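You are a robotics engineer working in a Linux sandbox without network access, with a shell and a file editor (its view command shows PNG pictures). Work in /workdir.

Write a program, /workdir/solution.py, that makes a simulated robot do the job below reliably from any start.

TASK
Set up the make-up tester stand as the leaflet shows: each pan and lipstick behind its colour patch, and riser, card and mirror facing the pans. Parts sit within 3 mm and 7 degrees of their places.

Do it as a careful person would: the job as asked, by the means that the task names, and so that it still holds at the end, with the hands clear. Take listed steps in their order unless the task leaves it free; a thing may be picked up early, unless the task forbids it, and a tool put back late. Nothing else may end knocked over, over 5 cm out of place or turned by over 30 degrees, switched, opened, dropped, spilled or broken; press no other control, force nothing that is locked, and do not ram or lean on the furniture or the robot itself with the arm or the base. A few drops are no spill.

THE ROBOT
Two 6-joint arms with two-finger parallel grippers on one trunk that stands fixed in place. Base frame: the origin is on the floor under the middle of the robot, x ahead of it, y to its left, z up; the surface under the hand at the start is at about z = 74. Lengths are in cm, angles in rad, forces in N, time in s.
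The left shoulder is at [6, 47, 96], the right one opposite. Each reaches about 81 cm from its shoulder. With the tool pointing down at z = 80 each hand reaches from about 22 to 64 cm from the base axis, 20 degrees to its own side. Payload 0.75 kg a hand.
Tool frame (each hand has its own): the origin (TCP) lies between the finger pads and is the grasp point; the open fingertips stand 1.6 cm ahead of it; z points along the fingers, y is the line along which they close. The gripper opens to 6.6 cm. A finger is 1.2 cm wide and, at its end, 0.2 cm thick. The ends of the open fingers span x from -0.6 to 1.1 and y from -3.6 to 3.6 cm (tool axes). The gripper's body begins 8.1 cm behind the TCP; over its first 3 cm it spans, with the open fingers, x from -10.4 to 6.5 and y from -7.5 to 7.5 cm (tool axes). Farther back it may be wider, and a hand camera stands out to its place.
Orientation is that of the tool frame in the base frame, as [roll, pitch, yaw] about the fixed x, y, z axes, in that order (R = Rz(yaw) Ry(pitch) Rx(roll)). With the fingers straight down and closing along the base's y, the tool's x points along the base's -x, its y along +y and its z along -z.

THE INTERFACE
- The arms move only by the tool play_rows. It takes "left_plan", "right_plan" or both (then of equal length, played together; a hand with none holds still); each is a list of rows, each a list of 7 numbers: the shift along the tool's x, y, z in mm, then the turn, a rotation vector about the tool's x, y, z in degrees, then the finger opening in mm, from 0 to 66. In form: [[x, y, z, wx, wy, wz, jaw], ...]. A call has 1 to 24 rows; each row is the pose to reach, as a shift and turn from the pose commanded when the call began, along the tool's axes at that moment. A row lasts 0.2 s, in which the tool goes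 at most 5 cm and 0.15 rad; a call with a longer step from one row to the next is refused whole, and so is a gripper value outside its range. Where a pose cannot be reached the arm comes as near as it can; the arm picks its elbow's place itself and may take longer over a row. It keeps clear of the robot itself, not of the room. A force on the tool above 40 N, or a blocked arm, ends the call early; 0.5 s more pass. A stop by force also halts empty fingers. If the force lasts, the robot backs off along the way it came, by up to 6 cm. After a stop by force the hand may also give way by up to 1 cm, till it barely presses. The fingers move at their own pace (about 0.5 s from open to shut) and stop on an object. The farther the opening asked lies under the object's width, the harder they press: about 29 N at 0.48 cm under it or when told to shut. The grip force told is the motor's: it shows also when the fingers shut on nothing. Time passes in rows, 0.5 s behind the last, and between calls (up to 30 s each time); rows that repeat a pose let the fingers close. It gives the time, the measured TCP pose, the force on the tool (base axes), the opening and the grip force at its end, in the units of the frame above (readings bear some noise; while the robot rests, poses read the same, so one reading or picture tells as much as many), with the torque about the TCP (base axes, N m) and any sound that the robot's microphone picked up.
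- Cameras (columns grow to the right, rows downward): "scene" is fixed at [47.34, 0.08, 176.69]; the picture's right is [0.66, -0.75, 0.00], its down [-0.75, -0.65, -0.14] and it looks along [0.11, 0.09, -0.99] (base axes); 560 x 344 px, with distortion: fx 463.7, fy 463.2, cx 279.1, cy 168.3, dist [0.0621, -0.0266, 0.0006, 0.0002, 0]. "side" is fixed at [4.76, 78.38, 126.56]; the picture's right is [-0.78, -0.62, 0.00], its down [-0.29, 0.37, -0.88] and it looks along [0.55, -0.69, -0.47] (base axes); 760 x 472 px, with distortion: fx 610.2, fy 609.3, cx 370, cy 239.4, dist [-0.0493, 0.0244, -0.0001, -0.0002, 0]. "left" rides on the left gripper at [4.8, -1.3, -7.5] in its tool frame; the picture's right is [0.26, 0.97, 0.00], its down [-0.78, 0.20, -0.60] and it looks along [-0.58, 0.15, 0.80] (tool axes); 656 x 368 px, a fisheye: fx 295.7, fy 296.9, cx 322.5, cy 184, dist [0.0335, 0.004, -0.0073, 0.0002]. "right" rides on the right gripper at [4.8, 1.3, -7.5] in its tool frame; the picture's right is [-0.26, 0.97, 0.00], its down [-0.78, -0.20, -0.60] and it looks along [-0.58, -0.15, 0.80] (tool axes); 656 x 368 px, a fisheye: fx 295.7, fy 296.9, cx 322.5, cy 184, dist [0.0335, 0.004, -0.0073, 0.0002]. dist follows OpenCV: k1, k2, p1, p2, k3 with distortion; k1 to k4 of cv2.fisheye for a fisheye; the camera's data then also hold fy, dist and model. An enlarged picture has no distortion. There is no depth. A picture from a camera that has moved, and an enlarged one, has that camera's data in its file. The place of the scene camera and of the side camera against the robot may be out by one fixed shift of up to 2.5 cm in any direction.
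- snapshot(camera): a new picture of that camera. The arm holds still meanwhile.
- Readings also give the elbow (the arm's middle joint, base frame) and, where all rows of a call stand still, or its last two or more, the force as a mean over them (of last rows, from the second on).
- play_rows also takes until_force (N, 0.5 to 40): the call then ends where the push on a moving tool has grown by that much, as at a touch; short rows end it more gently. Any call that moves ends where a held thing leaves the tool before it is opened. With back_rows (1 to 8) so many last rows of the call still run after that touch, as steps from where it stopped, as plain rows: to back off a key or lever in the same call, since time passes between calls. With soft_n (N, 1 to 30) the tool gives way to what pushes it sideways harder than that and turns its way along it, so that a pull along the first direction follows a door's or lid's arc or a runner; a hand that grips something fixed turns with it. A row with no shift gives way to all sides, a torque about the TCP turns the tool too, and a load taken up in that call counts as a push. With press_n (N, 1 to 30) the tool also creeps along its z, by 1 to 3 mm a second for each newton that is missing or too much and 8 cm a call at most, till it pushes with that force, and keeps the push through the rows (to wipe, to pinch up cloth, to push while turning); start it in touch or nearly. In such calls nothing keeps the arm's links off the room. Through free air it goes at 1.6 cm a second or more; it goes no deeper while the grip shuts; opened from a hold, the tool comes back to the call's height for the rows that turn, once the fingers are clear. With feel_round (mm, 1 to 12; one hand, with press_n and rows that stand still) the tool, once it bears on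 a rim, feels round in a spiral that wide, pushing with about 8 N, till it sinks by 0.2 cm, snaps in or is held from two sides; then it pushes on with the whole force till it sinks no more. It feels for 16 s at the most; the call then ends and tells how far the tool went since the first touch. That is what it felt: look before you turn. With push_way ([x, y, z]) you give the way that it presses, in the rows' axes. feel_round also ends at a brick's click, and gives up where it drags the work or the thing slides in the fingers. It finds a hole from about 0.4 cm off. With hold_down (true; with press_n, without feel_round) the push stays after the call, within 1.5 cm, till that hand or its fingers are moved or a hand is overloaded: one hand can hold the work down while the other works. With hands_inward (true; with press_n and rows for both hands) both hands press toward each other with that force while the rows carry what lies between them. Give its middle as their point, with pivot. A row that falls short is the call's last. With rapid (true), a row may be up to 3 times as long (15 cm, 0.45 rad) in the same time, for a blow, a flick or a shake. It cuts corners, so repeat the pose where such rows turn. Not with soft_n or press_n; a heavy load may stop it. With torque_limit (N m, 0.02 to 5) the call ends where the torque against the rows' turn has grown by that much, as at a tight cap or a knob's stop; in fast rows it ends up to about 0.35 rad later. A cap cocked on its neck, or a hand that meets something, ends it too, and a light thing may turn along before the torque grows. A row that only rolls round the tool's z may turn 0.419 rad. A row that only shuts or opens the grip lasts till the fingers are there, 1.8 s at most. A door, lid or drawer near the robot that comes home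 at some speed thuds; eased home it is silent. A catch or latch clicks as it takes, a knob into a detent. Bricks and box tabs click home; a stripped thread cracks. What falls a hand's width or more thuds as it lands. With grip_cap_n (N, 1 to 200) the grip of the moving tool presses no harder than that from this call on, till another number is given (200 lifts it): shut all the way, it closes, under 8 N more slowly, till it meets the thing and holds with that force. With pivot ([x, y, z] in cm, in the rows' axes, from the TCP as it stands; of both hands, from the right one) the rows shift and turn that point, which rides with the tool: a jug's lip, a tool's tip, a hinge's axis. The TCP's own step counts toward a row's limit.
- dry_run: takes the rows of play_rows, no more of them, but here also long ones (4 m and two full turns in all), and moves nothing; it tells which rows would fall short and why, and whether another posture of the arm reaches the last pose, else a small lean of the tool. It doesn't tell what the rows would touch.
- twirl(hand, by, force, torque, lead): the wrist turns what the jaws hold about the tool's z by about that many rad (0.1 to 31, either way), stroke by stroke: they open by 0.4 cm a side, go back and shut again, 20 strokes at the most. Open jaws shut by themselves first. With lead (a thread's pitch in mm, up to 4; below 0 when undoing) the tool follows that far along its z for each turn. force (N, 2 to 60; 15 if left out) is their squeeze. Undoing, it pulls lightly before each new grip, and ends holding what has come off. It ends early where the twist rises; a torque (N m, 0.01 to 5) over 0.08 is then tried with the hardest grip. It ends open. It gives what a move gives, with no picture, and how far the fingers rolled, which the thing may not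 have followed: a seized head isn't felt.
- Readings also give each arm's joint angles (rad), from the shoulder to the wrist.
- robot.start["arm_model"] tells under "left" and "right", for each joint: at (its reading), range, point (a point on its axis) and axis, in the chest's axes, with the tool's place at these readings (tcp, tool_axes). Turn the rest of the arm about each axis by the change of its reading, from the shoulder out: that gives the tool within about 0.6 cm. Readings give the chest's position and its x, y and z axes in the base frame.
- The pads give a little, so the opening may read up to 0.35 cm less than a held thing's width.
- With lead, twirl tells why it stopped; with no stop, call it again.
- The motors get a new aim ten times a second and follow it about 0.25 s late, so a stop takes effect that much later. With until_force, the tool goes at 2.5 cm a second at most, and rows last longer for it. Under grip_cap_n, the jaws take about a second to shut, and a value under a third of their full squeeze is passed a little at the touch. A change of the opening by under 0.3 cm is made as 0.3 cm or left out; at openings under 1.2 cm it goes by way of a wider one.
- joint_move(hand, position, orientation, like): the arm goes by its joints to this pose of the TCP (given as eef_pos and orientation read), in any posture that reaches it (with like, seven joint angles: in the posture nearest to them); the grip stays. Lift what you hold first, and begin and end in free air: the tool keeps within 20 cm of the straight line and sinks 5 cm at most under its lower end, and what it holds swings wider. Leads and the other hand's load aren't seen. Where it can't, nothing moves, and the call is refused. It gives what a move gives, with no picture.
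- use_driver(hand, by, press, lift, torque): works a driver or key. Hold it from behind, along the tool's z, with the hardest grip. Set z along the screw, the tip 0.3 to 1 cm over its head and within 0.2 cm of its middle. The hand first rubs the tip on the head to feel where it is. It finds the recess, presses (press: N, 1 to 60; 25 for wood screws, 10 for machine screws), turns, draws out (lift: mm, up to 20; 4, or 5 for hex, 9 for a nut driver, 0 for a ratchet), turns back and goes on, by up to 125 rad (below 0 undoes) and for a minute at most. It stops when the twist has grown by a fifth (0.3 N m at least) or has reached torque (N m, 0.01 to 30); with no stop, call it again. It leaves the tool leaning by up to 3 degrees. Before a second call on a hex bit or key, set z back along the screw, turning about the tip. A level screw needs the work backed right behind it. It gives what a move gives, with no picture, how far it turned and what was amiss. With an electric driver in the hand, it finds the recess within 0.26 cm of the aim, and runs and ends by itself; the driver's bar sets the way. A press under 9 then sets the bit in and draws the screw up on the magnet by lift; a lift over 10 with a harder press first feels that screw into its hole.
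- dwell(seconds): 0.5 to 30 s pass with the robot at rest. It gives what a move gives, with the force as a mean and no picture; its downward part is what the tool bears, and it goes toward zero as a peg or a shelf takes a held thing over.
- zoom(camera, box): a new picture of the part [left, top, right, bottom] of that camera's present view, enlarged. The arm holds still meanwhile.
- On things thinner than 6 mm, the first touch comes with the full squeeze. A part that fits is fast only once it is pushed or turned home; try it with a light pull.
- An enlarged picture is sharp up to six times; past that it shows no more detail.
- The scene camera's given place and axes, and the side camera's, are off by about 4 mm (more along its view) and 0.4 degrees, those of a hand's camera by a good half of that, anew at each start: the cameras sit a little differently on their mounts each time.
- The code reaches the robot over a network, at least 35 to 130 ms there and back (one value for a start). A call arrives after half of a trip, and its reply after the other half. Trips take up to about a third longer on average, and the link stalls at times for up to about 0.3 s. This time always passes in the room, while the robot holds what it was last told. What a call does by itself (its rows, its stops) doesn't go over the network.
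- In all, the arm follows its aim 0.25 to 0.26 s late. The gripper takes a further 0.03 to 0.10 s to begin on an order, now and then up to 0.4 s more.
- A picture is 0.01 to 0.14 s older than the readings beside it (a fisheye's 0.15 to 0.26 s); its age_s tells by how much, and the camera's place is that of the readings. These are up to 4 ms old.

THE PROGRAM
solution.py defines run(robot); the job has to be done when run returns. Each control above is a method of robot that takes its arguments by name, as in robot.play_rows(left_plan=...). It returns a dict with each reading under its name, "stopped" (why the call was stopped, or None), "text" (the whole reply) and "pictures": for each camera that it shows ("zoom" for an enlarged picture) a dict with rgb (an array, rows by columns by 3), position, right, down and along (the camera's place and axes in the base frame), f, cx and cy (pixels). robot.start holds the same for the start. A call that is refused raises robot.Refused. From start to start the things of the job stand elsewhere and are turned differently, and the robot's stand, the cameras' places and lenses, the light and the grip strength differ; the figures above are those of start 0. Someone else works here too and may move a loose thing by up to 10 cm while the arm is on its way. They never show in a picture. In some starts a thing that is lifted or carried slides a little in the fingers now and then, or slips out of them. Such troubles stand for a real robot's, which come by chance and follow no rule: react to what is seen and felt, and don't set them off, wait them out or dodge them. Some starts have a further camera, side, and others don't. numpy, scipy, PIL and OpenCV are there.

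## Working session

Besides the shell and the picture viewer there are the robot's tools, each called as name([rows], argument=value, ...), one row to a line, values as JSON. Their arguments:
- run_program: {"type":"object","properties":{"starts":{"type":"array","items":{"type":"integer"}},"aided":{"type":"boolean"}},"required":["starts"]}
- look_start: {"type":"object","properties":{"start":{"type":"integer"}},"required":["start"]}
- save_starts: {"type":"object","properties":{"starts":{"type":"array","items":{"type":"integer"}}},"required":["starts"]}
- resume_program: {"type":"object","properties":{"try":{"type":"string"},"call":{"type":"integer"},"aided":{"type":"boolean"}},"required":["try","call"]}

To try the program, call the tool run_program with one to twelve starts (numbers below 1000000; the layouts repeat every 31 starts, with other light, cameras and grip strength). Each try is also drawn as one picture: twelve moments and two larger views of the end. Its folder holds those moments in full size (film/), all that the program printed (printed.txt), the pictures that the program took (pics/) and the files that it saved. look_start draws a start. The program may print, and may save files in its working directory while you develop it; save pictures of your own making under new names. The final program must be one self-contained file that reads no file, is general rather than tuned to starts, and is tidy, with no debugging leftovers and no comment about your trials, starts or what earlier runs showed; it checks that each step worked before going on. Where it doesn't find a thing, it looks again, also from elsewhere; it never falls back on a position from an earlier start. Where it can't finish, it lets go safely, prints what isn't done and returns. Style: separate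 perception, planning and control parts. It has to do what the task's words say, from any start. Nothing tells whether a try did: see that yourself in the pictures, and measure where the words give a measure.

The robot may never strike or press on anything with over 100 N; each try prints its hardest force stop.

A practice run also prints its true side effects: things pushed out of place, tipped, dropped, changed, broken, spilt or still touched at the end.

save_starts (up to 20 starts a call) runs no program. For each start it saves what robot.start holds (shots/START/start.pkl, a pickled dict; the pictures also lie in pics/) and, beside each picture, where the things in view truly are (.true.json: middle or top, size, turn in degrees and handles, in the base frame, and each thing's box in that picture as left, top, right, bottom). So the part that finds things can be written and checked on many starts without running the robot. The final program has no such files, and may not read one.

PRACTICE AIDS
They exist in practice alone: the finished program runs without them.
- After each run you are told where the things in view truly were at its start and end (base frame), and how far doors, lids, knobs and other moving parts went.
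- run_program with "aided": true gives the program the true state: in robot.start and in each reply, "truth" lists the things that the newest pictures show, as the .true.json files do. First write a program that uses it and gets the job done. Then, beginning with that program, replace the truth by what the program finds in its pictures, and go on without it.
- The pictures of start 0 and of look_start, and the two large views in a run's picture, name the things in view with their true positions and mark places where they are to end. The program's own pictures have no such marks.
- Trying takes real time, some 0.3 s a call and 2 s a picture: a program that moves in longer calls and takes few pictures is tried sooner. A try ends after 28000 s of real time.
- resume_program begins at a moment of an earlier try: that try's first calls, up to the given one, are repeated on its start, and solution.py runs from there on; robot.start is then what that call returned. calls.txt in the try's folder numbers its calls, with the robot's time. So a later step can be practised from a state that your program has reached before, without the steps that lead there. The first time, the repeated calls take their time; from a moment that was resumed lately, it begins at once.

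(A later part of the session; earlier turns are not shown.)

run_program(starts=[211,182,183,184,185,186,187,188,189,190,191,192])

```text
start 211: the program ran to its end; ended at 1322 s after 609 calls; force stops 0; side effects: none; picture: runs/049_start211/film.png
truly, at the start (base frame, cm): white tester base middle [49.5, 12.2, 76.1], turned 92.0 degrees; black lipstick riser middle [36.9, 9.1, 75.4], turned -90.0 degrees; blue eyeshadow pan middle [36.4, 26.3, 74.7], turned -84.0 degrees; grey eyeshadow pan middle [34.8, 35.8, 74.7], turned 114.0 degrees; brown eyeshadow pan middle [44.3, 30.5, 74.7], turned -63.0 degrees; pink eyeshadow pan middle [54.6, 43.6, 74.7], turned -108.0 degrees; orange eyeshadow pan middle [50.1, 32.7, 74.7], turned 43.0 degrees; green eyeshadow pan middle [44.5, 42.0, 74.7], turned -73.0 degrees; gold eyeshadow pan middle [57.0, 31.1, 74.7], turned -104.0 degrees; purple eyeshadow pan middle [63.7, 39.2, 74.7], turned -74.0 degrees; orange tester lipstick middle [37.5, -6.1, 77.7], turned -87.0 degrees; purple tester lipstick middle [47.6, -4.5, 77.7], turned -89.0 degrees; red tester lipstick middle [43.5, -4.4, 77.7], turned -81.0 degrees; pink tester lipstick middle [38.0, -14.1, 77.7], turned -56.0 degrees; big blusher brush middle [51.5, -9.4, 80.9], turned -91.0 degrees; slim eyeshadow brush middle [51.4, -13.9, 80.7], turned -91.0 degrees
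truly, at the end (base frame, cm): white tester base middle [49.5, 12.2, 76.1], turned 92.0 degrees; black lipstick riser middle [46.1, 8.6, 77.0], turned 92.0 degrees; blue eyeshadow pan middle [50.6, 10.8, 75.8], turned 92.0 degrees; grey eyeshadow pan middle [55.4, 2.9, 75.8], turned 91.0 degrees; brown eyeshadow pan middle [55.0, 14.9, 75.8], turned -88.0 degrees; pink eyeshadow pan middle [50.9, 2.7, 75.8], turned 92.0 degrees; orange eyeshadow pan middle [55.1, 10.9, 75.8], turned -88.0 degrees; green eyeshadow pan middle [50.5, 14.8, 75.8], turned -88.0 degrees; gold eyeshadow pan middle [55.3, 6.9, 75.8], turned -88.0 degrees; purple eyeshadow pan middle [50.8, 6.8, 75.8], turned -88.0 degrees; orange tester lipstick middle [46.1, 10.6, 80.6], turned -179.0 degrees; purple tester lipstick middle [45.9, 14.6, 80.6], turned -178.0 degrees; red tester lipstick middle [46.3, 2.6, 80.6], turned 2.0 degrees; pink tester lipstick middle [46.2, 6.6, 80.6], turned 92.0 degrees; big blusher brush middle [54.1, 19.2, 82.1], turned -125.0 degrees; slim eyeshadow brush middle [51.4, 22.6, 81.9], turned 19.0 degrees
Trouble: the card is not where it was.
All parts are in place.

start 182: the program ran to its end; ended at 1135 s after 522 calls; force stops 0; side effects: none; picture: runs/049_start182/film.png
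truly, at the start (base frame, cm): white tester base middle [49.3, 19.5, 76.1], turned -88.0 degrees; black lipstick riser middle [37.1, 24.6, 75.4], turned -91.0 degrees; blue eyeshadow pan middle [35.7, 35.8, 74.7], turned -97.0 degrees; grey eyeshadow pan middle [36.2, 43.9, 74.7], turned 29.0 degrees; brown eyeshadow pan middle [45.7, 35.6, 74.7], turned -75.0 degrees; pink eyeshadow pan middle [50.5, 47.7, 74.7], turned -83.0 degrees; orange eyeshadow pan middle [51.5, 35.4, 74.7], turned -90.0 degrees; green eyeshadow pan middle [44.1, 42.6, 74.7], turned -94.0 degrees; gold eyeshadow pan middle [56.5, 35.6, 74.7], turned -128.0 degrees; purple eyeshadow pan middle [55.8, 46.4, 74.7], turned -96.0 degrees; orange tester lipstick middle [48.0, 3.0, 77.7], turned -112.0 degrees; purple tester lipstick middle [38.6, -12.7, 77.7], turned 17.0 degrees; red tester lipstick middle [36.4, 8.8, 77.7], turned 16.0 degrees; pink tester lipstick middle [37.6, 4.7, 77.7], turned -76.0 degrees; big blusher brush middle [52.2, -2.7, 80.9], turned -101.0 degrees; slim eyeshadow brush middle [51.3, -7.1, 80.7], turned -101.0 degrees
truly, at the end (base frame, cm): white tester base middle [49.1, 19.6, 76.1], turned -88.0 degrees; black lipstick riser middle [52.5, 23.2, 77.0], turned -88.0 degrees; blue eyeshadow pan middle [47.9, 21.1, 75.8], turned 91.0 degrees; grey eyeshadow pan middle [43.2, 29.0, 75.8], turned -178.0 degrees; brown eyeshadow pan middle [43.6, 16.9, 75.8], turned -88.0 degrees; pink eyeshadow pan middle [47.7, 29.1, 75.8], turned 92.0 degrees; orange eyeshadow pan middle [43.5, 21.0, 75.8], turned -178.0 degrees; green eyeshadow pan middle [48.1, 17.1, 75.8], turned -88.0 degrees; gold eyeshadow pan middle [43.3, 25.0, 75.8], turned 91.0 degrees; purple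 eyeshadow pan middle [47.8, 25.1, 75.8], turned -88.0 degrees; orange tester lipstick middle [52.6, 21.2, 80.6], turned 2.0 degrees; purple tester lipstick middle [52.7, 17.2, 80.6], turned 92.0 degrees; red tester lipstick middle [52.3, 29.2, 80.6], turned 1.0 degrees; pink tester lipstick middle [52.5, 25.2, 80.6], turned 2.0 degrees; big blusher brush middle [44.5, 12.7, 82.1], turned -71.0 degrees; slim eyeshadow brush middle [47.2, 9.3, 81.9], turned -70.0 degrees
Trouble: the slim brush is not where it was.
All parts are in place.

start 183: the program ran to its end; ended at 1169 s after 534 calls; force stops 0; side effects: none; picture: runs/049_start183/film.png
truly, at the start (base frame, cm): white tester base middle [55.3, 12.1, 76.1], turned -94.0 degrees; black lipstick riser middle [41.3, 14.8, 75.4], turned -82.0 degrees; blue eyeshadow pan middle [39.5, 28.1, 74.7], turned -109.0 degrees; grey eyeshadow pan middle [41.8, 37.0, 74.7], turned -144.0 degrees; brown eyeshadow pan middle [45.9, 28.7, 74.7], turned -90.0 degrees; pink eyeshadow pan middle [49.1, 41.0, 74.7], turned -76.0 degrees; orange eyeshadow pan middle [54.6, 29.3, 74.7], turned 31.0 degrees; green eyeshadow pan middle [56.1, 42.3, 74.7], turned -70.0 degrees; gold eyeshadow pan middle [55.5, 35.2, 74.7], turned -106.0 degrees; purple eyeshadow pan middle [62.0, 27.8, 74.7], turned -101.0 degrees; orange tester lipstick middle [41.2, 3.7, 77.7], turned -79.0 degrees; purple tester lipstick middle [44.8, -4.5, 77.7], turned -62.0 degrees; red tester lipstick middle [56.1, -3.9, 77.7], turned 41.0 degrees; pink tester lipstick middle [48.4, -14.4, 77.7], turned -54.0 degrees; big blusher brush middle [55.8, -10.5, 80.9], turned -77.0 degrees; slim eyeshadow brush middle [56.8,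 -14.8, 80.7], turned -77.0 degrees
truly, at the end (base frame, cm): white tester base middle [55.3, 12.1, 76.1], turned -94.0 degrees; black lipstick riser middle [59.1, 15.3, 77.0], turned -94.0 degrees; blue eyeshadow pan middle [54.3, 13.6, 75.8], turned 86.0 degrees; grey eyeshadow pan middle [50.4, 22.0, 75.8], turned -94.0 degrees; brown eyeshadow pan middle [49.5, 10.1, 75.8], turned 176.0 degrees; pink eyeshadow pan middle [54.9, 21.7, 75.8], turned -94.0 degrees; orange eyeshadow pan middle [49.8, 14.1, 75.8], turned -94.0 degrees; green eyeshadow pan middle [54.0, 9.7, 75.8], turned -94.0 degrees; gold eyeshadow pan middle [50.1, 18.0, 75.8], turned 176.0 degrees; purple eyeshadow pan middle [54.6, 17.7, 75.8], turned 176.0 degrees; orange tester lipstick middle [59.0, 13.3, 80.6], turned -94.0 degrees; purple tester lipstick middle [58.6, 9.3, 80.6], turned -4.0 degrees; red tester lipstick middle [59.6, 21.3, 80.6], turned 86.0 degrees; pink tester lipstick middle [59.3, 17.3, 80.6], turned 176.0 degrees; big blusher brush middle [50.0, 5.7, 82.1], turned -29.0 degrees; slim eyeshadow brush middle [52.1, 1.8, 81.9], turned -41.0 degrees
Trouble: the riser is not where it was.
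All parts are in place.

start 184: the program ran to its end; ended at 1083 s after 519 calls; force stops 0; side effects: none; picture: runs/049_start184/film.png
truly, at the start (base frame, cm): white tester base middle [56.2, 14.2, 76.1], turned -91.0 degrees; black lipstick riser middle [40.4, 16.9, 75.4], turned -80.0 degrees; blue eyeshadow pan middle [42.0, 33.0, 74.7], turned -47.0 degrees; grey eyeshadow pan middle [39.9, 38.7, 74.7], turned -71.0 degrees; brown eyeshadow pan middle [48.2, 29.7, 74.7], turned -65.0 degrees; pink eyeshadow pan middle [44.7, 39.4, 74.7], turned -84.0 degrees; orange eyeshadow pan middle [54.6, 30.9, 74.7], turned -102.0 degrees; green eyeshadow pan middle [55.7, 43.6, 74.7], turned 152.0 degrees; gold eyeshadow pan middle [54.5, 35.8, 74.7], turned -74.0 degrees; purple eyeshadow pan middle [59.7, 35.1, 74.7], turned -74.0 degrees; orange tester lipstick middle [42.3, -7.3, 77.7], turned -88.0 degrees; purple tester lipstick middle [40.2, -12.1, 77.7], turned -88.0 degrees; red tester lipstick middle [39.3, -1.1, 77.7], turned -69.0 degrees; pink tester lipstick middle [38.1, -7.9, 77.7], turned -79.0 degrees; big blusher brush middle [54.8, -4.0, 80.9], turned -75.0 degrees; slim eyeshadow brush middle [55.9, -8.3, 80.7], turned -75.0 degrees
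truly, at the end (base frame, cm): white tester base middle [56.1, 14.2, 76.1], turned -91.0 degrees; black lipstick riser middle [59.7, 17.6, 77.0], turned -91.0 degrees; blue eyeshadow pan middle [55.0, 15.7, 75.8], turned 179.0 degrees; grey eyeshadow pan middle [50.7, 23.8, 75.8], turned 89.0 degrees; brown eyeshadow pan middle [50.4, 11.8, 75.8], turned 179.0 degrees; pink eyeshadow pan middle [55.2, 23.8, 75.8], turned 179.0 degrees; orange eyeshadow pan middle [50.5, 15.8, 75.8], turned -91.0 degrees; green eyeshadow pan middle [54.9, 11.7, 75.8], turned 178.0 degrees; gold eyeshadow pan middle [50.6, 19.9, 75.8], turned -90.0 degrees; purple eyeshadow pan middle [55.1, 19.8, 75.8], turned 179.0 degrees; orange tester lipstick middle [59.7, 15.6, 80.6], turned -1.0 degrees; purple tester lipstick middle [59.5, 11.6, 80.6], turned -1.0 degrees; red tester lipstick middle [59.8, 23.6, 80.6], turned -1.0 degrees; pink tester lipstick middle [59.7, 19.6, 80.6], turned -1.0 degrees; big blusher brush middle [51.1, 7.5, 82.1], turned -110.0 degrees; slim eyeshadow brush middle [53.7, 4.0, 81.9], turned -94.0 degrees
All parts are in place.

start 185: the program ran to its end; ended at 1157 s after 552 calls; force stops 0; side effects: none; picture: runs/049_start185/film.png
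truly, at the start (base frame, cm): white tester base middle [54.3, 11.0, 76.1], turned -89.0 degrees; black lipstick riser middle [39.9, 9.0, 75.4], turned 92.0 degrees; blue eyeshadow pan middle [39.1, 32.1, 74.7], turned -101.0 degrees; grey eyeshadow pan middle [43.2, 40.1, 74.7], turned -96.0 degrees; brown eyeshadow pan middle [49.4, 32.4, 74.7], turned -116.0 degrees; pink eyeshadow pan middle [58.0, 43.9, 74.7], turned -89.0 degrees; orange eyeshadow pan middle [44.7, 27.0, 74.7], turned -84.0 degrees; green eyeshadow pan middle [53.3, 42.2, 74.7], turned -98.0 degrees; gold eyeshadow pan middle [58.1, 28.9, 74.7], turned -166.0 degrees; purple eyeshadow pan middle [58.8, 35.1, 74.7], turned -93.0 degrees; orange tester lipstick middle [41.4, -7.0, 77.7], turned -87.0 degrees; purple tester lipstick middle [38.7, -11.4, 77.7], turned -85.0 degrees; red tester lipstick middle [47.5, -4.7, 77.7], turned -110.0 degrees; pink tester lipstick middle [48.8, -12.6, 77.7], turned -73.0 degrees; big blusher brush middle [56.6, -6.6, 80.9], turned -96.0 degrees; slim eyeshadow brush middle [56.2, -11.1, 80.7], turned -96.0 degrees
truly, at the end (base frame, cm): white tester base middle [54.2, 11.0, 76.1], turned -89.0 degrees; black lipstick riser middle [57.6, 14.6, 77.0], turned -89.0 degrees; blue eyeshadow pan middle [53.0, 12.5, 75.8], turned 91.0 degrees; grey eyeshadow pan middle [48.4, 20.4, 75.8], turned -89.0 degrees; brown eyeshadow pan middle [48.6, 8.4, 75.8], turned -179.0 degrees; pink eyeshadow pan middle [52.9, 20.5, 75.8], turned -179.0 degrees; orange eyeshadow pan middle [48.5, 12.4, 75.8], turned -179.0 degrees; green eyeshadow pan middle [53.1, 8.5, 75.8], turned -89.0 degrees; gold eyeshadow pan middle [48.4, 16.4, 75.8], turned 91.0 degrees;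 purple eyeshadow pan middle [53.0, 16.5, 75.8], turned -179.0 degrees; orange tester lipstick middle [57.6, 12.6, 80.6], turned 1.0 degrees; purple tester lipstick middle [57.7, 8.6, 80.6], turned 91.0 degrees; red tester lipstick middle [57.5, 20.6, 80.6], turned -89.0 degrees; pink tester lipstick middle [57.6, 16.5, 80.6], turned -89.0 degrees; big blusher brush middle [49.5, 4.1, 82.1], turned -17.0 degrees; slim eyeshadow brush middle [52.2, 0.7, 81.9], turned -17.0 degrees
Trouble: the blue pan is not where it was.
All parts are in place.

start 186: the program ran to its end; ended at 1074 s after 498 calls; force stops 0; side effects: none; picture: runs/049_start186/film.png
truly, at the start (base frame, cm): white tester base middle [54.0, 14.5, 76.1], turned -94.0 degrees; black lipstick riser middle [39.1, 9.6, 75.4], turned -94.0 degrees; blue eyeshadow pan middle [39.6, 33.1, 74.7], turned -70.0 degrees; grey eyeshadow pan middle [40.9, 28.2, 74.7], turned -74.0 degrees; brown eyeshadow pan middle [48.6, 30.8, 74.7], turned -81.0 degrees; pink eyeshadow pan middle [42.0, 39.2, 74.7], turned -69.0 degrees; orange eyeshadow pan middle [55.6, 31.0, 74.7], turned 11.0 degrees; green eyeshadow pan middle [55.1, 38.6, 74.7], turned 54.0 degrees; gold eyeshadow pan middle [61.3, 30.4, 74.7], turned 174.0 degrees; purple eyeshadow pan middle [65.0, 41.6, 74.7], turned -102.0 degrees; orange tester lipstick middle [38.9, -7.3, 77.7], turned -117.0 degrees; purple tester lipstick middle [39.6, -1.2, 77.7], turned -62.0 degrees; red tester lipstick middle [42.9, -7.1, 77.7], turned -68.0 degrees; pink tester lipstick middle [47.6, -10.5, 77.7], turned -108.0 degrees; big blusher brush middle [54.4, -10.2, 80.9], turned -72.0 degrees; slim eyeshadow brush middle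 [55.8, -14.5, 80.7], turned -72.0 degrees
truly, at the end (base frame, cm): white tester base middle [53.9, 14.5, 76.1], turned -94.0 degrees; black lipstick riser middle [57.6, 17.7, 77.0], turned -94.0 degrees; blue eyeshadow pan middle [52.9, 16.1, 75.8], turned -4.0 degrees; grey eyeshadow pan middle [48.9, 24.4, 75.8], turned 86.0 degrees; brown eyeshadow pan middle [48.1, 12.3, 75.8], turned 176.0 degrees; pink eyeshadow pan middle [53.3, 24.0, 75.8], turned 86.0 degrees; orange eyeshadow pan middle [48.4, 16.4, 75.8], turned -93.0 degrees; green eyeshadow pan middle [52.6, 12.1, 75.8], turned -4.0 degrees; gold eyeshadow pan middle [48.6, 20.4, 75.8], turned 87.0 degrees; purple eyeshadow pan middle [53.2, 20.0, 75.8], turned 176.0 degrees; orange tester lipstick middle [57.4, 15.7, 80.6], turned -94.0 degrees; purple tester lipstick middle [57.2, 11.7, 80.6], turned -4.0 degrees; red tester lipstick middle [58.0, 23.7, 80.6], turned -4.0 degrees; pink tester lipstick middle [57.7, 19.7, 80.6], turned -4.0 degrees; big blusher brush middle [48.7, 8.0, 82.1], turned -22.0 degrees; slim eyeshadow brush middle [51.0, 4.4, 81.9], turned -21.0 degrees
All parts are in place.

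start 187: the program ran to its end; ended at 1192 s after 578 calls; force stops 0; side effects: none; picture: runs/049_start187/film.png
truly, at the start (base frame, cm): white tester base middle [56.1, 13.4, 76.1], turned -90.0 degrees; black lipstick riser middle [41.3, 12.0, 75.4], turned -110.0 degrees; blue eyeshadow pan middle [41.5, 29.7, 74.7], turned -98.0 degrees; grey eyeshadow pan middle [43.1, 35.0, 74.7], turned 95.0 degrees; brown eyeshadow pan middle [39.9, 24.0, 74.7], turned -75.0 degrees; pink eyeshadow pan middle [47.7, 32.7, 74.7], turned -88.0 degrees; orange eyeshadow pan middle [54.0, 33.6, 74.7], turned -97.0 degrees; green eyeshadow pan middle [47.4, 40.3, 74.7], turned -100.0 degrees; gold eyeshadow pan middle [60.2, 31.1, 74.7], turned -123.0 degrees; purple eyeshadow pan middle [63.1, 38.5, 74.7], turned -68.0 degrees; orange tester lipstick middle [40.4, 0.3, 77.7], turned -50.0 degrees; purple tester lipstick middle [44.5, -15.2, 77.7], turned -109.0 degrees; red tester lipstick middle [44.9, -0.7, 77.7], turned -77.0 degrees; pink tester lipstick middle [39.5, -10.0, 77.7], turned -59.0 degrees; big blusher brush middle [55.5, -8.7, 80.9], turned -82.0 degrees; slim eyeshadow brush middle [56.1, -13.2, 80.7], turned -82.0 degrees
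truly, at the end (base frame, cm): white tester base middle [56.1, 13.4, 76.1], turned -90.0 degrees; black lipstick riser middle [59.6, 17.0, 77.0], turned -90.0 degrees; blue eyeshadow pan middle [55.1, 14.9, 75.8], turned 90.0 degrees; grey eyeshadow pan middle [50.4, 22.8, 75.8], turned -90.0 degrees; brown eyeshadow pan middle [50.5, 10.8, 75.8], turned -89.0 degrees; pink eyeshadow pan middle [54.9, 22.9, 75.8], turned -180.0 degrees; orange eyeshadow pan middle [50.5, 14.9, 75.8], turned 91.0 degrees; green eyeshadow pan middle [55.0, 10.9, 75.8], turned 0.0 degrees; gold eyeshadow pan middle [50.5, 18.9, 75.8], turned -180.0 degrees; purple eyeshadow pan middle [55.0, 18.9, 75.8], turned -89.0 degrees; orange tester lipstick middle [59.6, 15.0, 80.6], turned 0.0 degrees; purple tester lipstick middle [59.6, 11.0, 80.6], turned 0.0 degrees; red tester lipstick middle [59.6, 22.9, 80.6], turned 0.0 degrees; pink tester lipstick middle [59.6, 19.0, 80.6], turned 1.0 degrees; big blusher brush middle [51.4, 6.6, 82.1], turned -51.0 degrees; slim eyeshadow brush middle [54.0, 3.1, 81.9], turned -18.0 degrees
Trouble: the riser is not where it was.
All parts are in place.

start 188: the program ran to its end; ended at 1141 s after 551 calls; force stops 0; side effects: none; picture: runs/049_start188/film.png
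truly, at the start (base frame, cm): white tester base middle [48.7, 12.1, 76.1], turned -88.0 degrees; black lipstick riser middle [34.7, 14.2, 75.4], turned -88.0 degrees; blue eyeshadow pan middle [36.5, 27.7, 74.7], turned -113.0 degrees; grey eyeshadow pan middle [36.2, 35.2, 74.7], turned -123.0 degrees; brown eyeshadow pan middle [42.4, 32.4, 74.7], turned -72.0 degrees; pink eyeshadow pan middle [57.1, 44.5, 74.7], turned -53.0 degrees; orange eyeshadow pan middle [52.0, 29.0, 74.7], turned -113.0 degrees; green eyeshadow pan middle [49.3, 34.3, 74.7], turned -110.0 degrees; gold eyeshadow pan middle [57.1, 30.4, 74.7], turned -104.0 degrees; purple eyeshadow pan middle [49.0, 42.5, 74.7], turned -102.0 degrees; orange tester lipstick middle [35.9, -0.9, 77.7], turned -44.0 degrees; purple tester lipstick middle [35.1, -12.1, 77.7], turned -87.0 degrees; red tester lipstick middle [38.6, -5.8, 77.7], turned -123.0 degrees; pink tester lipstick middle [42.5, -15.4, 77.7], turned -108.0 degrees; big blusher brush middle [49.9, -9.0, 80.9], turned -93.0 degrees; slim eyeshadow brush middle [49.6, -13.5, 80.7], turned -93.0 degrees
truly, at the end (base frame, cm): white tester base middle [48.7, 12.1, 76.1], turned -88.0 degrees; black lipstick riser middle [52.1, 15.7, 77.0], turned -88.0 degrees; blue eyeshadow pan middle [47.6, 13.6, 75.8], turned -88.0 degrees; grey eyeshadow pan middle [42.8, 21.4, 75.8], turned 92.0 degrees; brown eyeshadow pan middle [43.2, 9.4, 75.8], turned 2.0 degrees; pink eyeshadow pan middle [47.3, 21.6, 75.8], turned 2.0 degrees; orange eyeshadow pan middle [43.0, 13.5, 75.8], turned -178.0 degrees; green eyeshadow pan middle [47.7, 9.6, 75.8], turned -177.0 degrees; gold eyeshadow pan middle [42.9, 17.5, 75.8], turned -178.0 degrees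; purple eyeshadow pan middle [47.4, 17.6, 75.8], turned 92.0 degrees; orange tester lipstick middle [52.2, 13.7, 80.6], turned 1.0 degrees; purple tester lipstick middle [52.3, 9.7, 80.6], turned 2.0 degrees; red tester lipstick middle [52.0, 21.7, 80.6], turned -88.0 degrees; pink tester lipstick middle [52.1, 17.8, 80.6], turned 92.0 degrees; big blusher brush middle [44.2, 5.2, 82.1], turned -16.0 degrees; slim eyeshadow brush middle [46.9, 1.8, 81.9], turned 2.0 degrees
Trouble: the green pan is not turned as it was.
Trouble: the green pan is not turned as it was.
Trouble: the card has slid in the fingers.
All parts are in place.

start 189: the program ran to its end; ended at 1099 s after 509 calls; force stops 0; side effects: none; picture: runs/049_start189/film.png
truly, at the start (base frame, cm): white tester base middle [53.6, 15.1, 76.1], turned -90.0 degrees; black lipstick riser middle [39.8, 11.7, 75.4], turned 104.0 degrees; blue eyeshadow pan middle [40.0, 31.4, 74.7], turned -53.0 degrees; grey eyeshadow pan middle [55.6, 44.4, 74.7], turned -87.0 degrees; brown eyeshadow pan middle [48.4, 31.3, 74.7], turned -134.0 degrees; pink eyeshadow pan middle [42.6, 37.9, 74.7], turned -63.0 degrees; orange eyeshadow pan middle [55.3, 31.9, 74.7], turned -111.0 degrees; green eyeshadow pan middle [49.4, 40.7, 74.7], turned 121.0 degrees; gold eyeshadow pan middle [61.3, 32.6, 74.7], turned -79.0 degrees; purple eyeshadow pan middle [62.0, 39.3, 74.7], turned -81.0 degrees; orange tester lipstick middle [40.9, -1.1, 77.7], turned -61.0 degrees; purple tester lipstick middle [43.1, -6.1, 77.7], turned -108.0 degrees; red tester lipstick middle [52.5, -0.6, 77.7], turned -96.0 degrees; pink tester lipstick middle [44.9, -2.0, 77.7], turned -89.0 degrees; big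 blusher brush middle [54.1, -8.2, 80.9], turned -83.0 degrees; slim eyeshadow brush middle [54.7, -12.7, 80.7], turned -83.0 degrees
truly, at the end (base frame, cm): white tester base middle [53.5, 15.1, 76.1], turned -90.0 degrees; black lipstick riser middle [57.0, 18.7, 77.0], turned -90.0 degrees; blue eyeshadow pan middle [52.4, 16.6, 75.8], turned 180.0 degrees; grey eyeshadow pan middle [48.0, 24.7, 75.8], turned 180.0 degrees; brown eyeshadow pan middle [47.9, 12.7, 75.8], turned 90.0 degrees; pink eyeshadow pan middle [52.5, 24.6, 75.8], turned 90.0 degrees; orange eyeshadow pan middle [47.9, 16.6, 75.8], turned -180.0 degrees; green eyeshadow pan middle [52.4, 12.6, 75.8], turned 0.0 degrees; gold eyeshadow pan middle [47.9, 20.7, 75.8], turned -180.0 degrees; purple eyeshadow pan middle [52.4, 20.6, 75.8], turned -90.0 degrees; orange tester lipstick middle [57.0, 16.7, 80.6], turned -1.0 degrees; purple tester lipstick middle [57.0, 12.6, 80.6], turned 0.0 degrees; red tester lipstick middle [57.1, 24.7, 80.6], turned -180.0 degrees; pink tester lipstick middle [57.0, 20.6, 80.6], turned 0.0 degrees; big blusher brush middle [48.7, 8.4, 82.1], turned -35.0 degrees; slim eyeshadow brush middle [51.3, 4.9, 81.9], turned -19.0 degrees
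All parts are in place.

start 190: the program ran to its end; ended at 1115 s after 527 calls; force stops 0; side effects: none; picture: runs/049_start190/film.png
truly, at the start (base frame, cm): white tester base middle [54.6, 13.4, 76.1], turned -97.0 degrees; black lipstick riser middle [39.0, 9.4, 75.4], turned -91.0 degrees; blue eyeshadow pan middle [40.6, 28.5, 74.7], turned 115.0 degrees; grey eyeshadow pan middle [44.4, 40.7, 74.7], turned -62.0 degrees; brown eyeshadow pan middle [46.1, 30.7, 74.7], turned -97.0 degrees; pink eyeshadow pan middle [54.7, 42.9, 74.7], turned -94.0 degrees; orange eyeshadow pan middle [51.2, 33.3, 74.7], turned -101.0 degrees; green eyeshadow pan middle [53.7, 38.1, 74.7], turned -76.0 degrees; gold eyeshadow pan middle [57.3, 30.3, 74.7], turned -72.0 degrees; purple eyeshadow pan middle [59.9, 35.5, 74.7], turned -91.0 degrees; orange tester lipstick middle [42.8, -3.5, 77.7], turned -58.0 degrees; purple tester lipstick middle [40.8, -13.7, 77.7], turned -61.0 degrees; red tester lipstick middle [49.9, -3.0, 77.7], turned -83.0 degrees; pink tester lipstick middle [48.3, -15.9, 77.7], turned -112.0 degrees; big blusher brush middle [55.7, -8.0, 80.9], turned -84.0 degrees; slim eyeshadow brush middle [56.2, -12.4, 80.7], turned -84.0 degrees
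truly, at the end (base frame, cm): white tester base middle [54.6, 13.4, 76.1], turned -97.0 degrees; black lipstick riser middle [58.5, 16.4, 77.0], turned -97.0 degrees; blue eyeshadow pan middle [53.6, 15.0, 75.8], turned -6.0 degrees; grey eyeshadow pan middle [50.1, 23.5, 75.8], turned 83.0 degrees; brown eyeshadow pan middle [48.7, 11.5, 75.8], turned -7.0 degrees; pink eyeshadow pan middle [54.6, 23.0, 75.8], turned 173.0 degrees; orange eyeshadow pan middle [49.2, 15.6, 75.8], turned 83.0 degrees; green eyeshadow pan middle [53.2, 11.0, 75.8], turned 173.0 degrees; gold eyeshadow pan middle [49.7, 19.6, 75.8], turned 173.0 degrees; purple eyeshadow pan middle [54.1, 19.0, 75.8], turned 173.0 degrees; orange tester lipstick middle [58.3, 14.5, 80.6], turned -7.0 degrees; purple tester lipstick middle [57.8, 10.5, 80.6], turned -7.0 degrees; red tester lipstick middle [59.2, 22.4, 80.6], turned -7.0 degrees; pink tester lipstick middle [58.8, 18.4, 80.6], turned -7.0 degrees; big blusher brush middle [49.1, 7.2, 82.1], turned -42.0 degrees; slim eyeshadow brush middle [51.2, 3.4, 81.9], turned -7.0 degrees
All parts are in place.

start 191: the program ran to its end; ended at 1081 s after 516 calls; force stops 0; side effects: none; picture: runs/049_start191/film.png
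truly, at the start (base frame, cm): white tester base middle [50.4, 16.5, 76.1], turned -97.0 degrees; black lipstick riser middle [35.9, 23.3, 75.4], turned -79.0 degrees; blue eyeshadow pan middle [35.7, 36.8, 74.7], turned 139.0 degrees; grey eyeshadow pan middle [46.4, 50.1, 74.7], turned -101.0 degrees; brown eyeshadow pan middle [45.7, 32.7, 74.7], turned -75.0 degrees; pink eyeshadow pan middle [52.8, 47.8, 74.7], turned 13.0 degrees; orange eyeshadow pan middle [52.7, 32.9, 74.7], turned -96.0 degrees; green eyeshadow pan middle [46.4, 40.7, 74.7], turned -70.0 degrees; gold eyeshadow pan middle [52.4, 38.3, 74.7], turned -90.0 degrees; purple eyeshadow pan middle [58.2, 39.4, 74.7], turned -69.0 degrees; orange tester lipstick middle [33.7, 0.6, 77.7], turned -105.0 degrees; purple tester lipstick middle [46.6, -10.8, 77.7], turned -141.0 degrees; red tester lipstick middle [39.3, -1.5, 77.7], turned -96.0 degrees; pink tester lipstick middle [38.4, -5.8, 77.7], turned -70.0 degrees; big blusher brush middle [52.2, -1.7, 80.9], turned -83.0 degrees; slim eyeshadow brush middle [52.8, -6.2, 80.7], turned -83.0 degrees
truly, at the end (base frame, cm): white tester base middle [50.4, 16.5, 76.1], turned -97.0 degrees; black lipstick riser middle [54.3, 19.6, 77.0], turned -97.0 degrees; blue eyeshadow pan middle [49.5, 18.2, 75.8], turned 173.0 degrees; grey eyeshadow pan middle [46.0, 26.7, 75.8], turned -97.0 degrees; brown eyeshadow pan middle [44.6, 14.7, 75.8], turned 83.0 degrees; pink eyeshadow pan middle [50.4, 26.1, 75.8], turned -7.0 degrees; orange eyeshadow pan middle [45.0, 18.7, 75.8], turned -7.0 degrees; green eyeshadow pan middle [49.0, 14.2, 75.8], turned 84.0 degrees; gold eyeshadow pan middle [45.6, 22.7, 75.8], turned 83.0 degrees; purple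 eyeshadow pan middle [50.0, 22.2, 75.8], turned 173.0 degrees; orange tester lipstick middle [54.1, 17.6, 80.6], turned -7.0 degrees; purple tester lipstick middle [53.6, 13.6, 80.6], turned -7.0 degrees; red tester lipstick middle [55.0, 25.5, 80.6], turned -7.0 degrees; pink tester lipstick middle [54.6, 21.5, 80.6], turned -7.0 degrees; big blusher brush middle [44.9, 10.4, 82.1], turned -43.0 degrees; slim eyeshadow brush middle [47.0, 6.6, 81.9], turned -61.0 degrees
Trouble: the mirror has slid in the fingers.
All parts are in place.

start 192: the program ran to its end; ended at 1143 s after 543 calls; force stops 0; side effects: none; picture: runs/049_start192/film.png
truly, at the start (base frame, cm): white tester base middle [55.6, 12.8, 76.1], turned -91.0 degrees; black lipstick riser middle [39.3, 18.9, 75.4], turned -93.0 degrees; blue eyeshadow pan middle [44.8, 28.4, 74.7], turned -97.0 degrees; grey eyeshadow pan middle [50.9, 45.5, 74.7], turned -99.0 degrees; brown eyeshadow pan middle [50.1, 31.9, 74.7], turned -54.0 degrees; pink eyeshadow pan middle [45.5, 38.7, 74.7], turned -92.0 degrees; orange eyeshadow pan middle [57.5, 28.7, 74.7], turned -89.0 degrees; green eyeshadow pan middle [54.4, 39.4, 74.7], turned 31.0 degrees; gold eyeshadow pan middle [62.4, 29.6, 74.7], turned -91.0 degrees; purple eyeshadow pan middle [69.1, 40.5, 74.7], turned -101.0 degrees; orange tester lipstick middle [41.4, 3.9, 77.7], turned -55.0 degrees; purple tester lipstick middle [39.9, -11.8, 77.7], turned -132.0 degrees; red tester lipstick middle [52.9, -11.4, 77.7], turned -77.0 degrees; pink tester lipstick middle [46.4, -12.5, 77.7], turned -69.0 degrees; big blusher brush middle [58.4, -8.9, 80.9], turned -93.0 degrees; slim eyeshadow brush middle [58.1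, -13.4, 80.7], turned -93.0 degrees
truly, at the end (base frame, cm): white tester base middle [55.7, 12.7, 76.1], turned -91.0 degrees; black lipstick riser middle [59.2, 16.1, 77.0], turned -91.0 degrees; blue eyeshadow pan middle [54.6, 14.3, 75.8], turned -91.0 degrees; grey eyeshadow pan middle [50.3, 22.4, 75.8], turned -91.0 degrees; brown eyeshadow pan middle [50.0, 10.3, 75.8], turned -1.0 degrees; pink eyeshadow pan middle [54.8, 22.2, 75.8], turned 89.0 degrees; orange eyeshadow pan middle [50.2, 14.3, 75.8], turned 179.0 degrees; green eyeshadow pan middle [54.5, 10.2, 75.8], turned 89.0 degrees; gold eyeshadow pan middle [50.2, 18.3, 75.8], turned 179.0 degrees; purple eyeshadow pan middle [54.7, 18.2, 75.8], turned 179.0 degrees; orange tester lipstick middle [59.2, 14.1, 80.6], turned -2.0 degrees; purple tester lipstick middle [59.2, 10.1, 80.6], turned -91.0 degrees; red tester lipstick middle [59.4, 22.1, 80.6], turned 89.0 degrees; pink tester lipstick middle [59.3, 18.1, 80.6], turned -1.0 degrees; big blusher brush middle [50.8, 6.0, 82.1], turned -37.0 degrees; slim eyeshadow brush middle [53.1, 2.4, 81.9], turned -55.0 degrees
Trouble: the fingers missed the riser.
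All parts are in place.
```

```bash
cd /workdir && cmp solution.py tmp/final_v3.py && echo same && python3 tmp/ends.py 49 0 6 && cp tmp/m.png tmp/m1.png && python3 tmp/ends.py 49 6 12 && cp tmp/m.png tmp/m2.png && ls -la tmp/m1.png tmp/m2.png && cat tmp/ends.py
```

```text
same
-rw-r--r-- 1 agent agent 2024542 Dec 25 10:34 tmp/m1.png
-rw-r--r-- 1 agent agent 2022004 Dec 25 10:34 tmp/m2.png
"""montage of the last inspection pictures of each start of a run: ends.py RUN [which: 1=left hand,0=right]"""
import sys,glob,re
from PIL import Image,ImageDraw,ImageOps
run=int(sys.argv[1]); ds=sorted(glob.glob(f'/workdir/runs/{run:03d}_start*'))
if len(sys.argv)>2: ds=ds[int(sys.argv[2]):int(sys.argv[3])]
W,H=400,330; cols=4; tiles=[]
for d in ds:
    ps=sorted(glob.glob(d+'/pics/*_zoom.png'),key=lambda p:int(p.split('/')[-1].split('_')[0]))[-2:]
    for p in ps:
        im=ImageOps.autocontrast(Image.open(p).convert('RGB'),cutoff=0.3,preserve_tone=True); im.thumbnail((W,H)); t=Image.new('RGB',(W,H)); t.paste(im); ImageDraw.Draw(t).text((4,4),d.split('start')[-1],fill='yellow'); tiles.append(t)
m=Image.new('RGB',(W*cols,H*((len(tiles)+cols-1)//cols)))
for i,t in enumerate(tiles): m.paste(t,(i%cols*W,i//cols*H))
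m.save('/workdir/tmp/m.png')
```

View /workdir/tmp/m1.png

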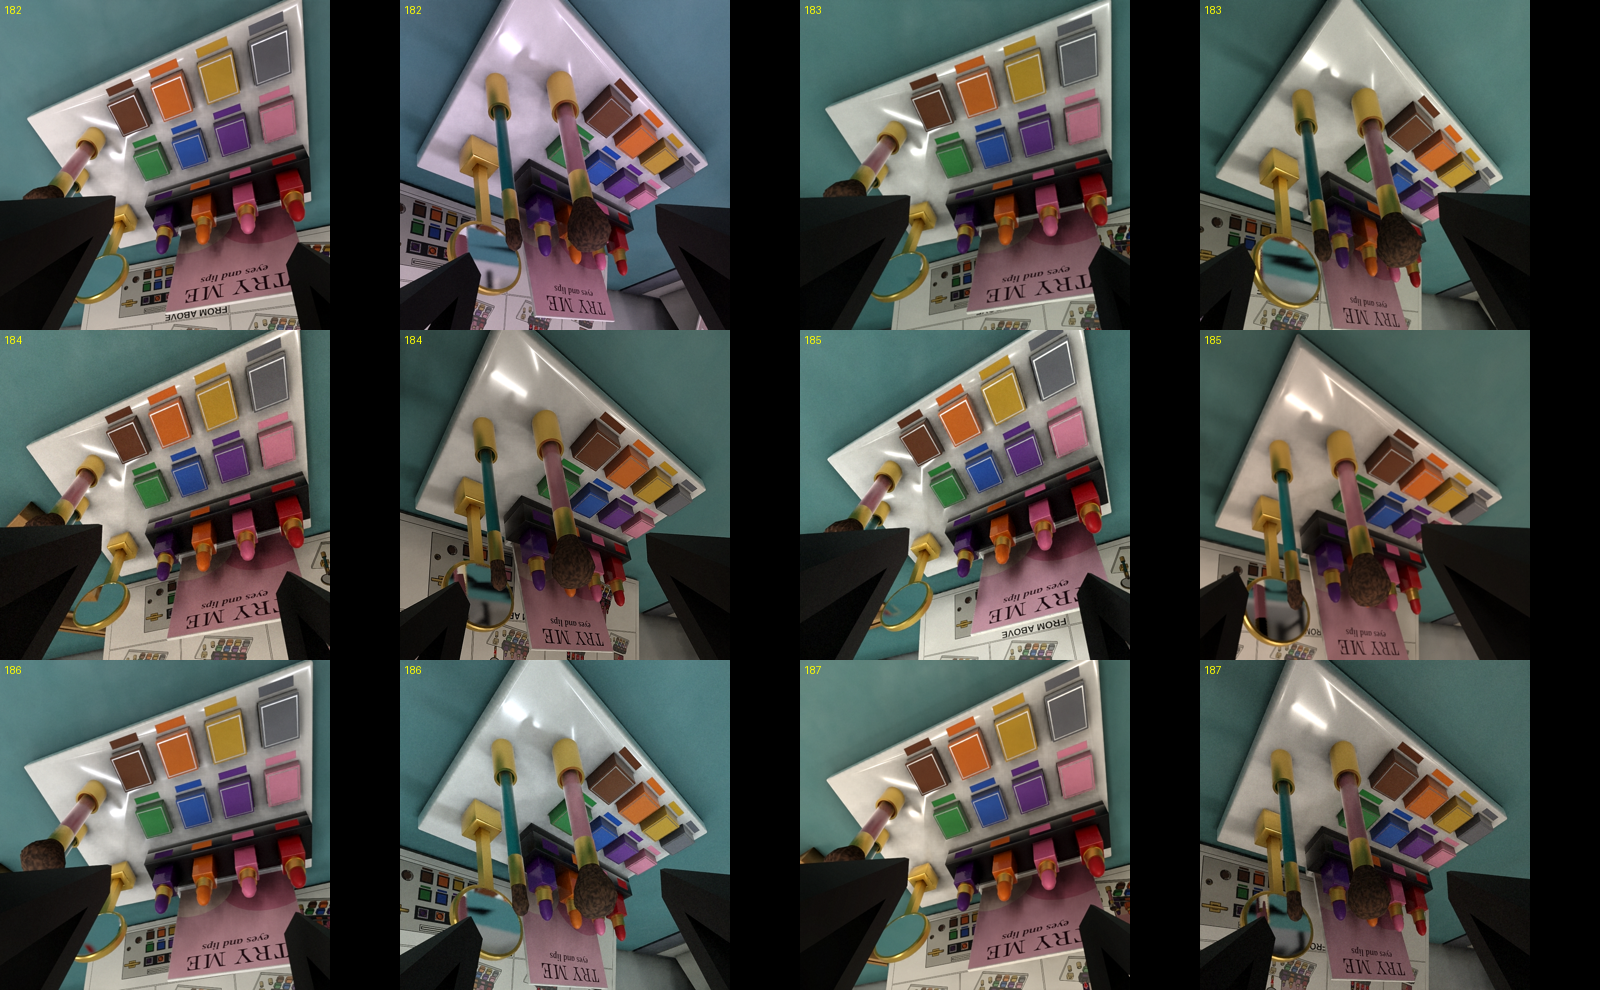

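View /workdir/tmp/m2.png

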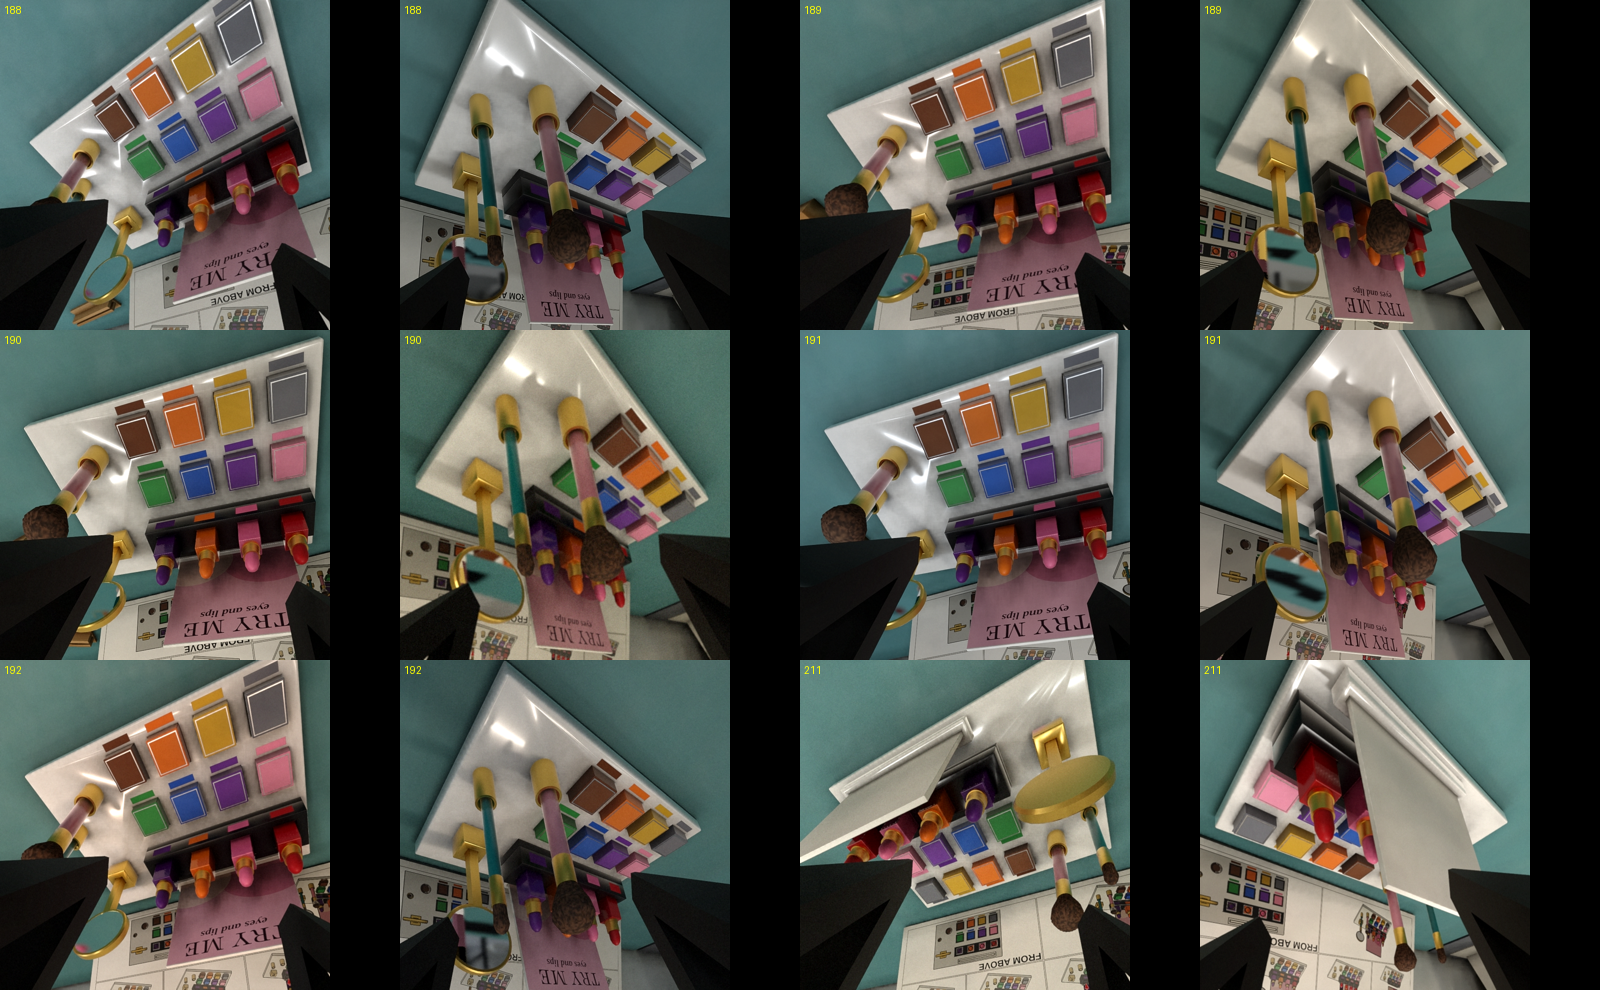

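```bash
cd /workdir && python3 -m py_compile solution.py && echo compiles && wc -l solution.py && grep -nE "open\(|pickle|\.load\(|imread|imwrite|\.save\(|truth|TODO|debug|DEBUG" solution.py; echo "--- imports"; grep -nE "^(import|from) " solution.py; echo "--- folder"; ls runs | tail -14; ls runs/049_start182*; echo "--- printed tails"; for d in runs/049_start*; do echo "== $d"; tail -n 6 $d/printed.txt | cut -c1-200; done
```

```text
compiles
2550 solution.py
664:        for one in (thing, *self.load(thing)):
670:        return [one for child in self.things if child.parent is thing for one in (child, *self.load(child))]
1176:        for one in scene.load(thing):
1185:    shape, bodies, start = scene.assembly(thing), scene.bodies([thing, *scene.load(thing)]), view.pose
1312:            if any(in_sight(view, one) for one in (thing, *scene.load(thing))):
1326:        if thing is not scene.base and any(fits[one].good for one in (thing, *scene.load(thing)) if one in fits):
1339:            load = [fits[one] for one in scene.load(thing) if one in fits]
1867:    obstacles = Obstacles(room_bodies(scene, [part, *scene.load(part)]))
2260:            for part in scene.load(thing):
2299:        around = Obstacles(room_bodies(self.scene, [part, *self.scene.load(part)]))
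--- imports
2:import contextlib
3:import copy
4:import functools
5:import itertools
6:import math
7:from dataclasses import dataclass, field, replace
9:import cv2
10:import numpy as np
11:from scipy.spatial import ConvexHull
12:from scipy.spatial.transform import Rotation
--- folder
047_start181
048_start180
049_start182
049_start183
049_start184
049_start185
049_start186
049_start187
049_start188
049_start189
049_start190
049_start191
049_start192
049_start211
calls.txt
film
film.png
pics
printed.txt
solution.py
--- printed tails
== runs/049_start182
Trouble: the slim brush is not where it was.
All parts are in place.
== runs/049_start183
Trouble: the riser is not where it was.
All parts are in place.
== runs/049_start184
All parts are in place.
== runs/049_start185
Trouble: the blue pan is not where it was.
All parts are in place.
== runs/049_start186
All parts are in place.
== runs/049_start187
Trouble: the riser is not where it was.
All parts are in place.
== runs/049_start188
Trouble: the green pan is not turned as it was.
Trouble: the green pan is not turned as it was.
Trouble: the card has slid in the fingers.
All parts are in place.
== runs/049_start189
All parts are in place.
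== runs/049_start190
All parts are in place.
== runs/049_start191
Trouble: the mirror has slid in the fingers.
All parts are in place.
== runs/049_start192
Trouble: the fingers missed the riser.
All parts are in place.
== runs/049_start211
Trouble: the card is not where it was.
All parts are in place.
```

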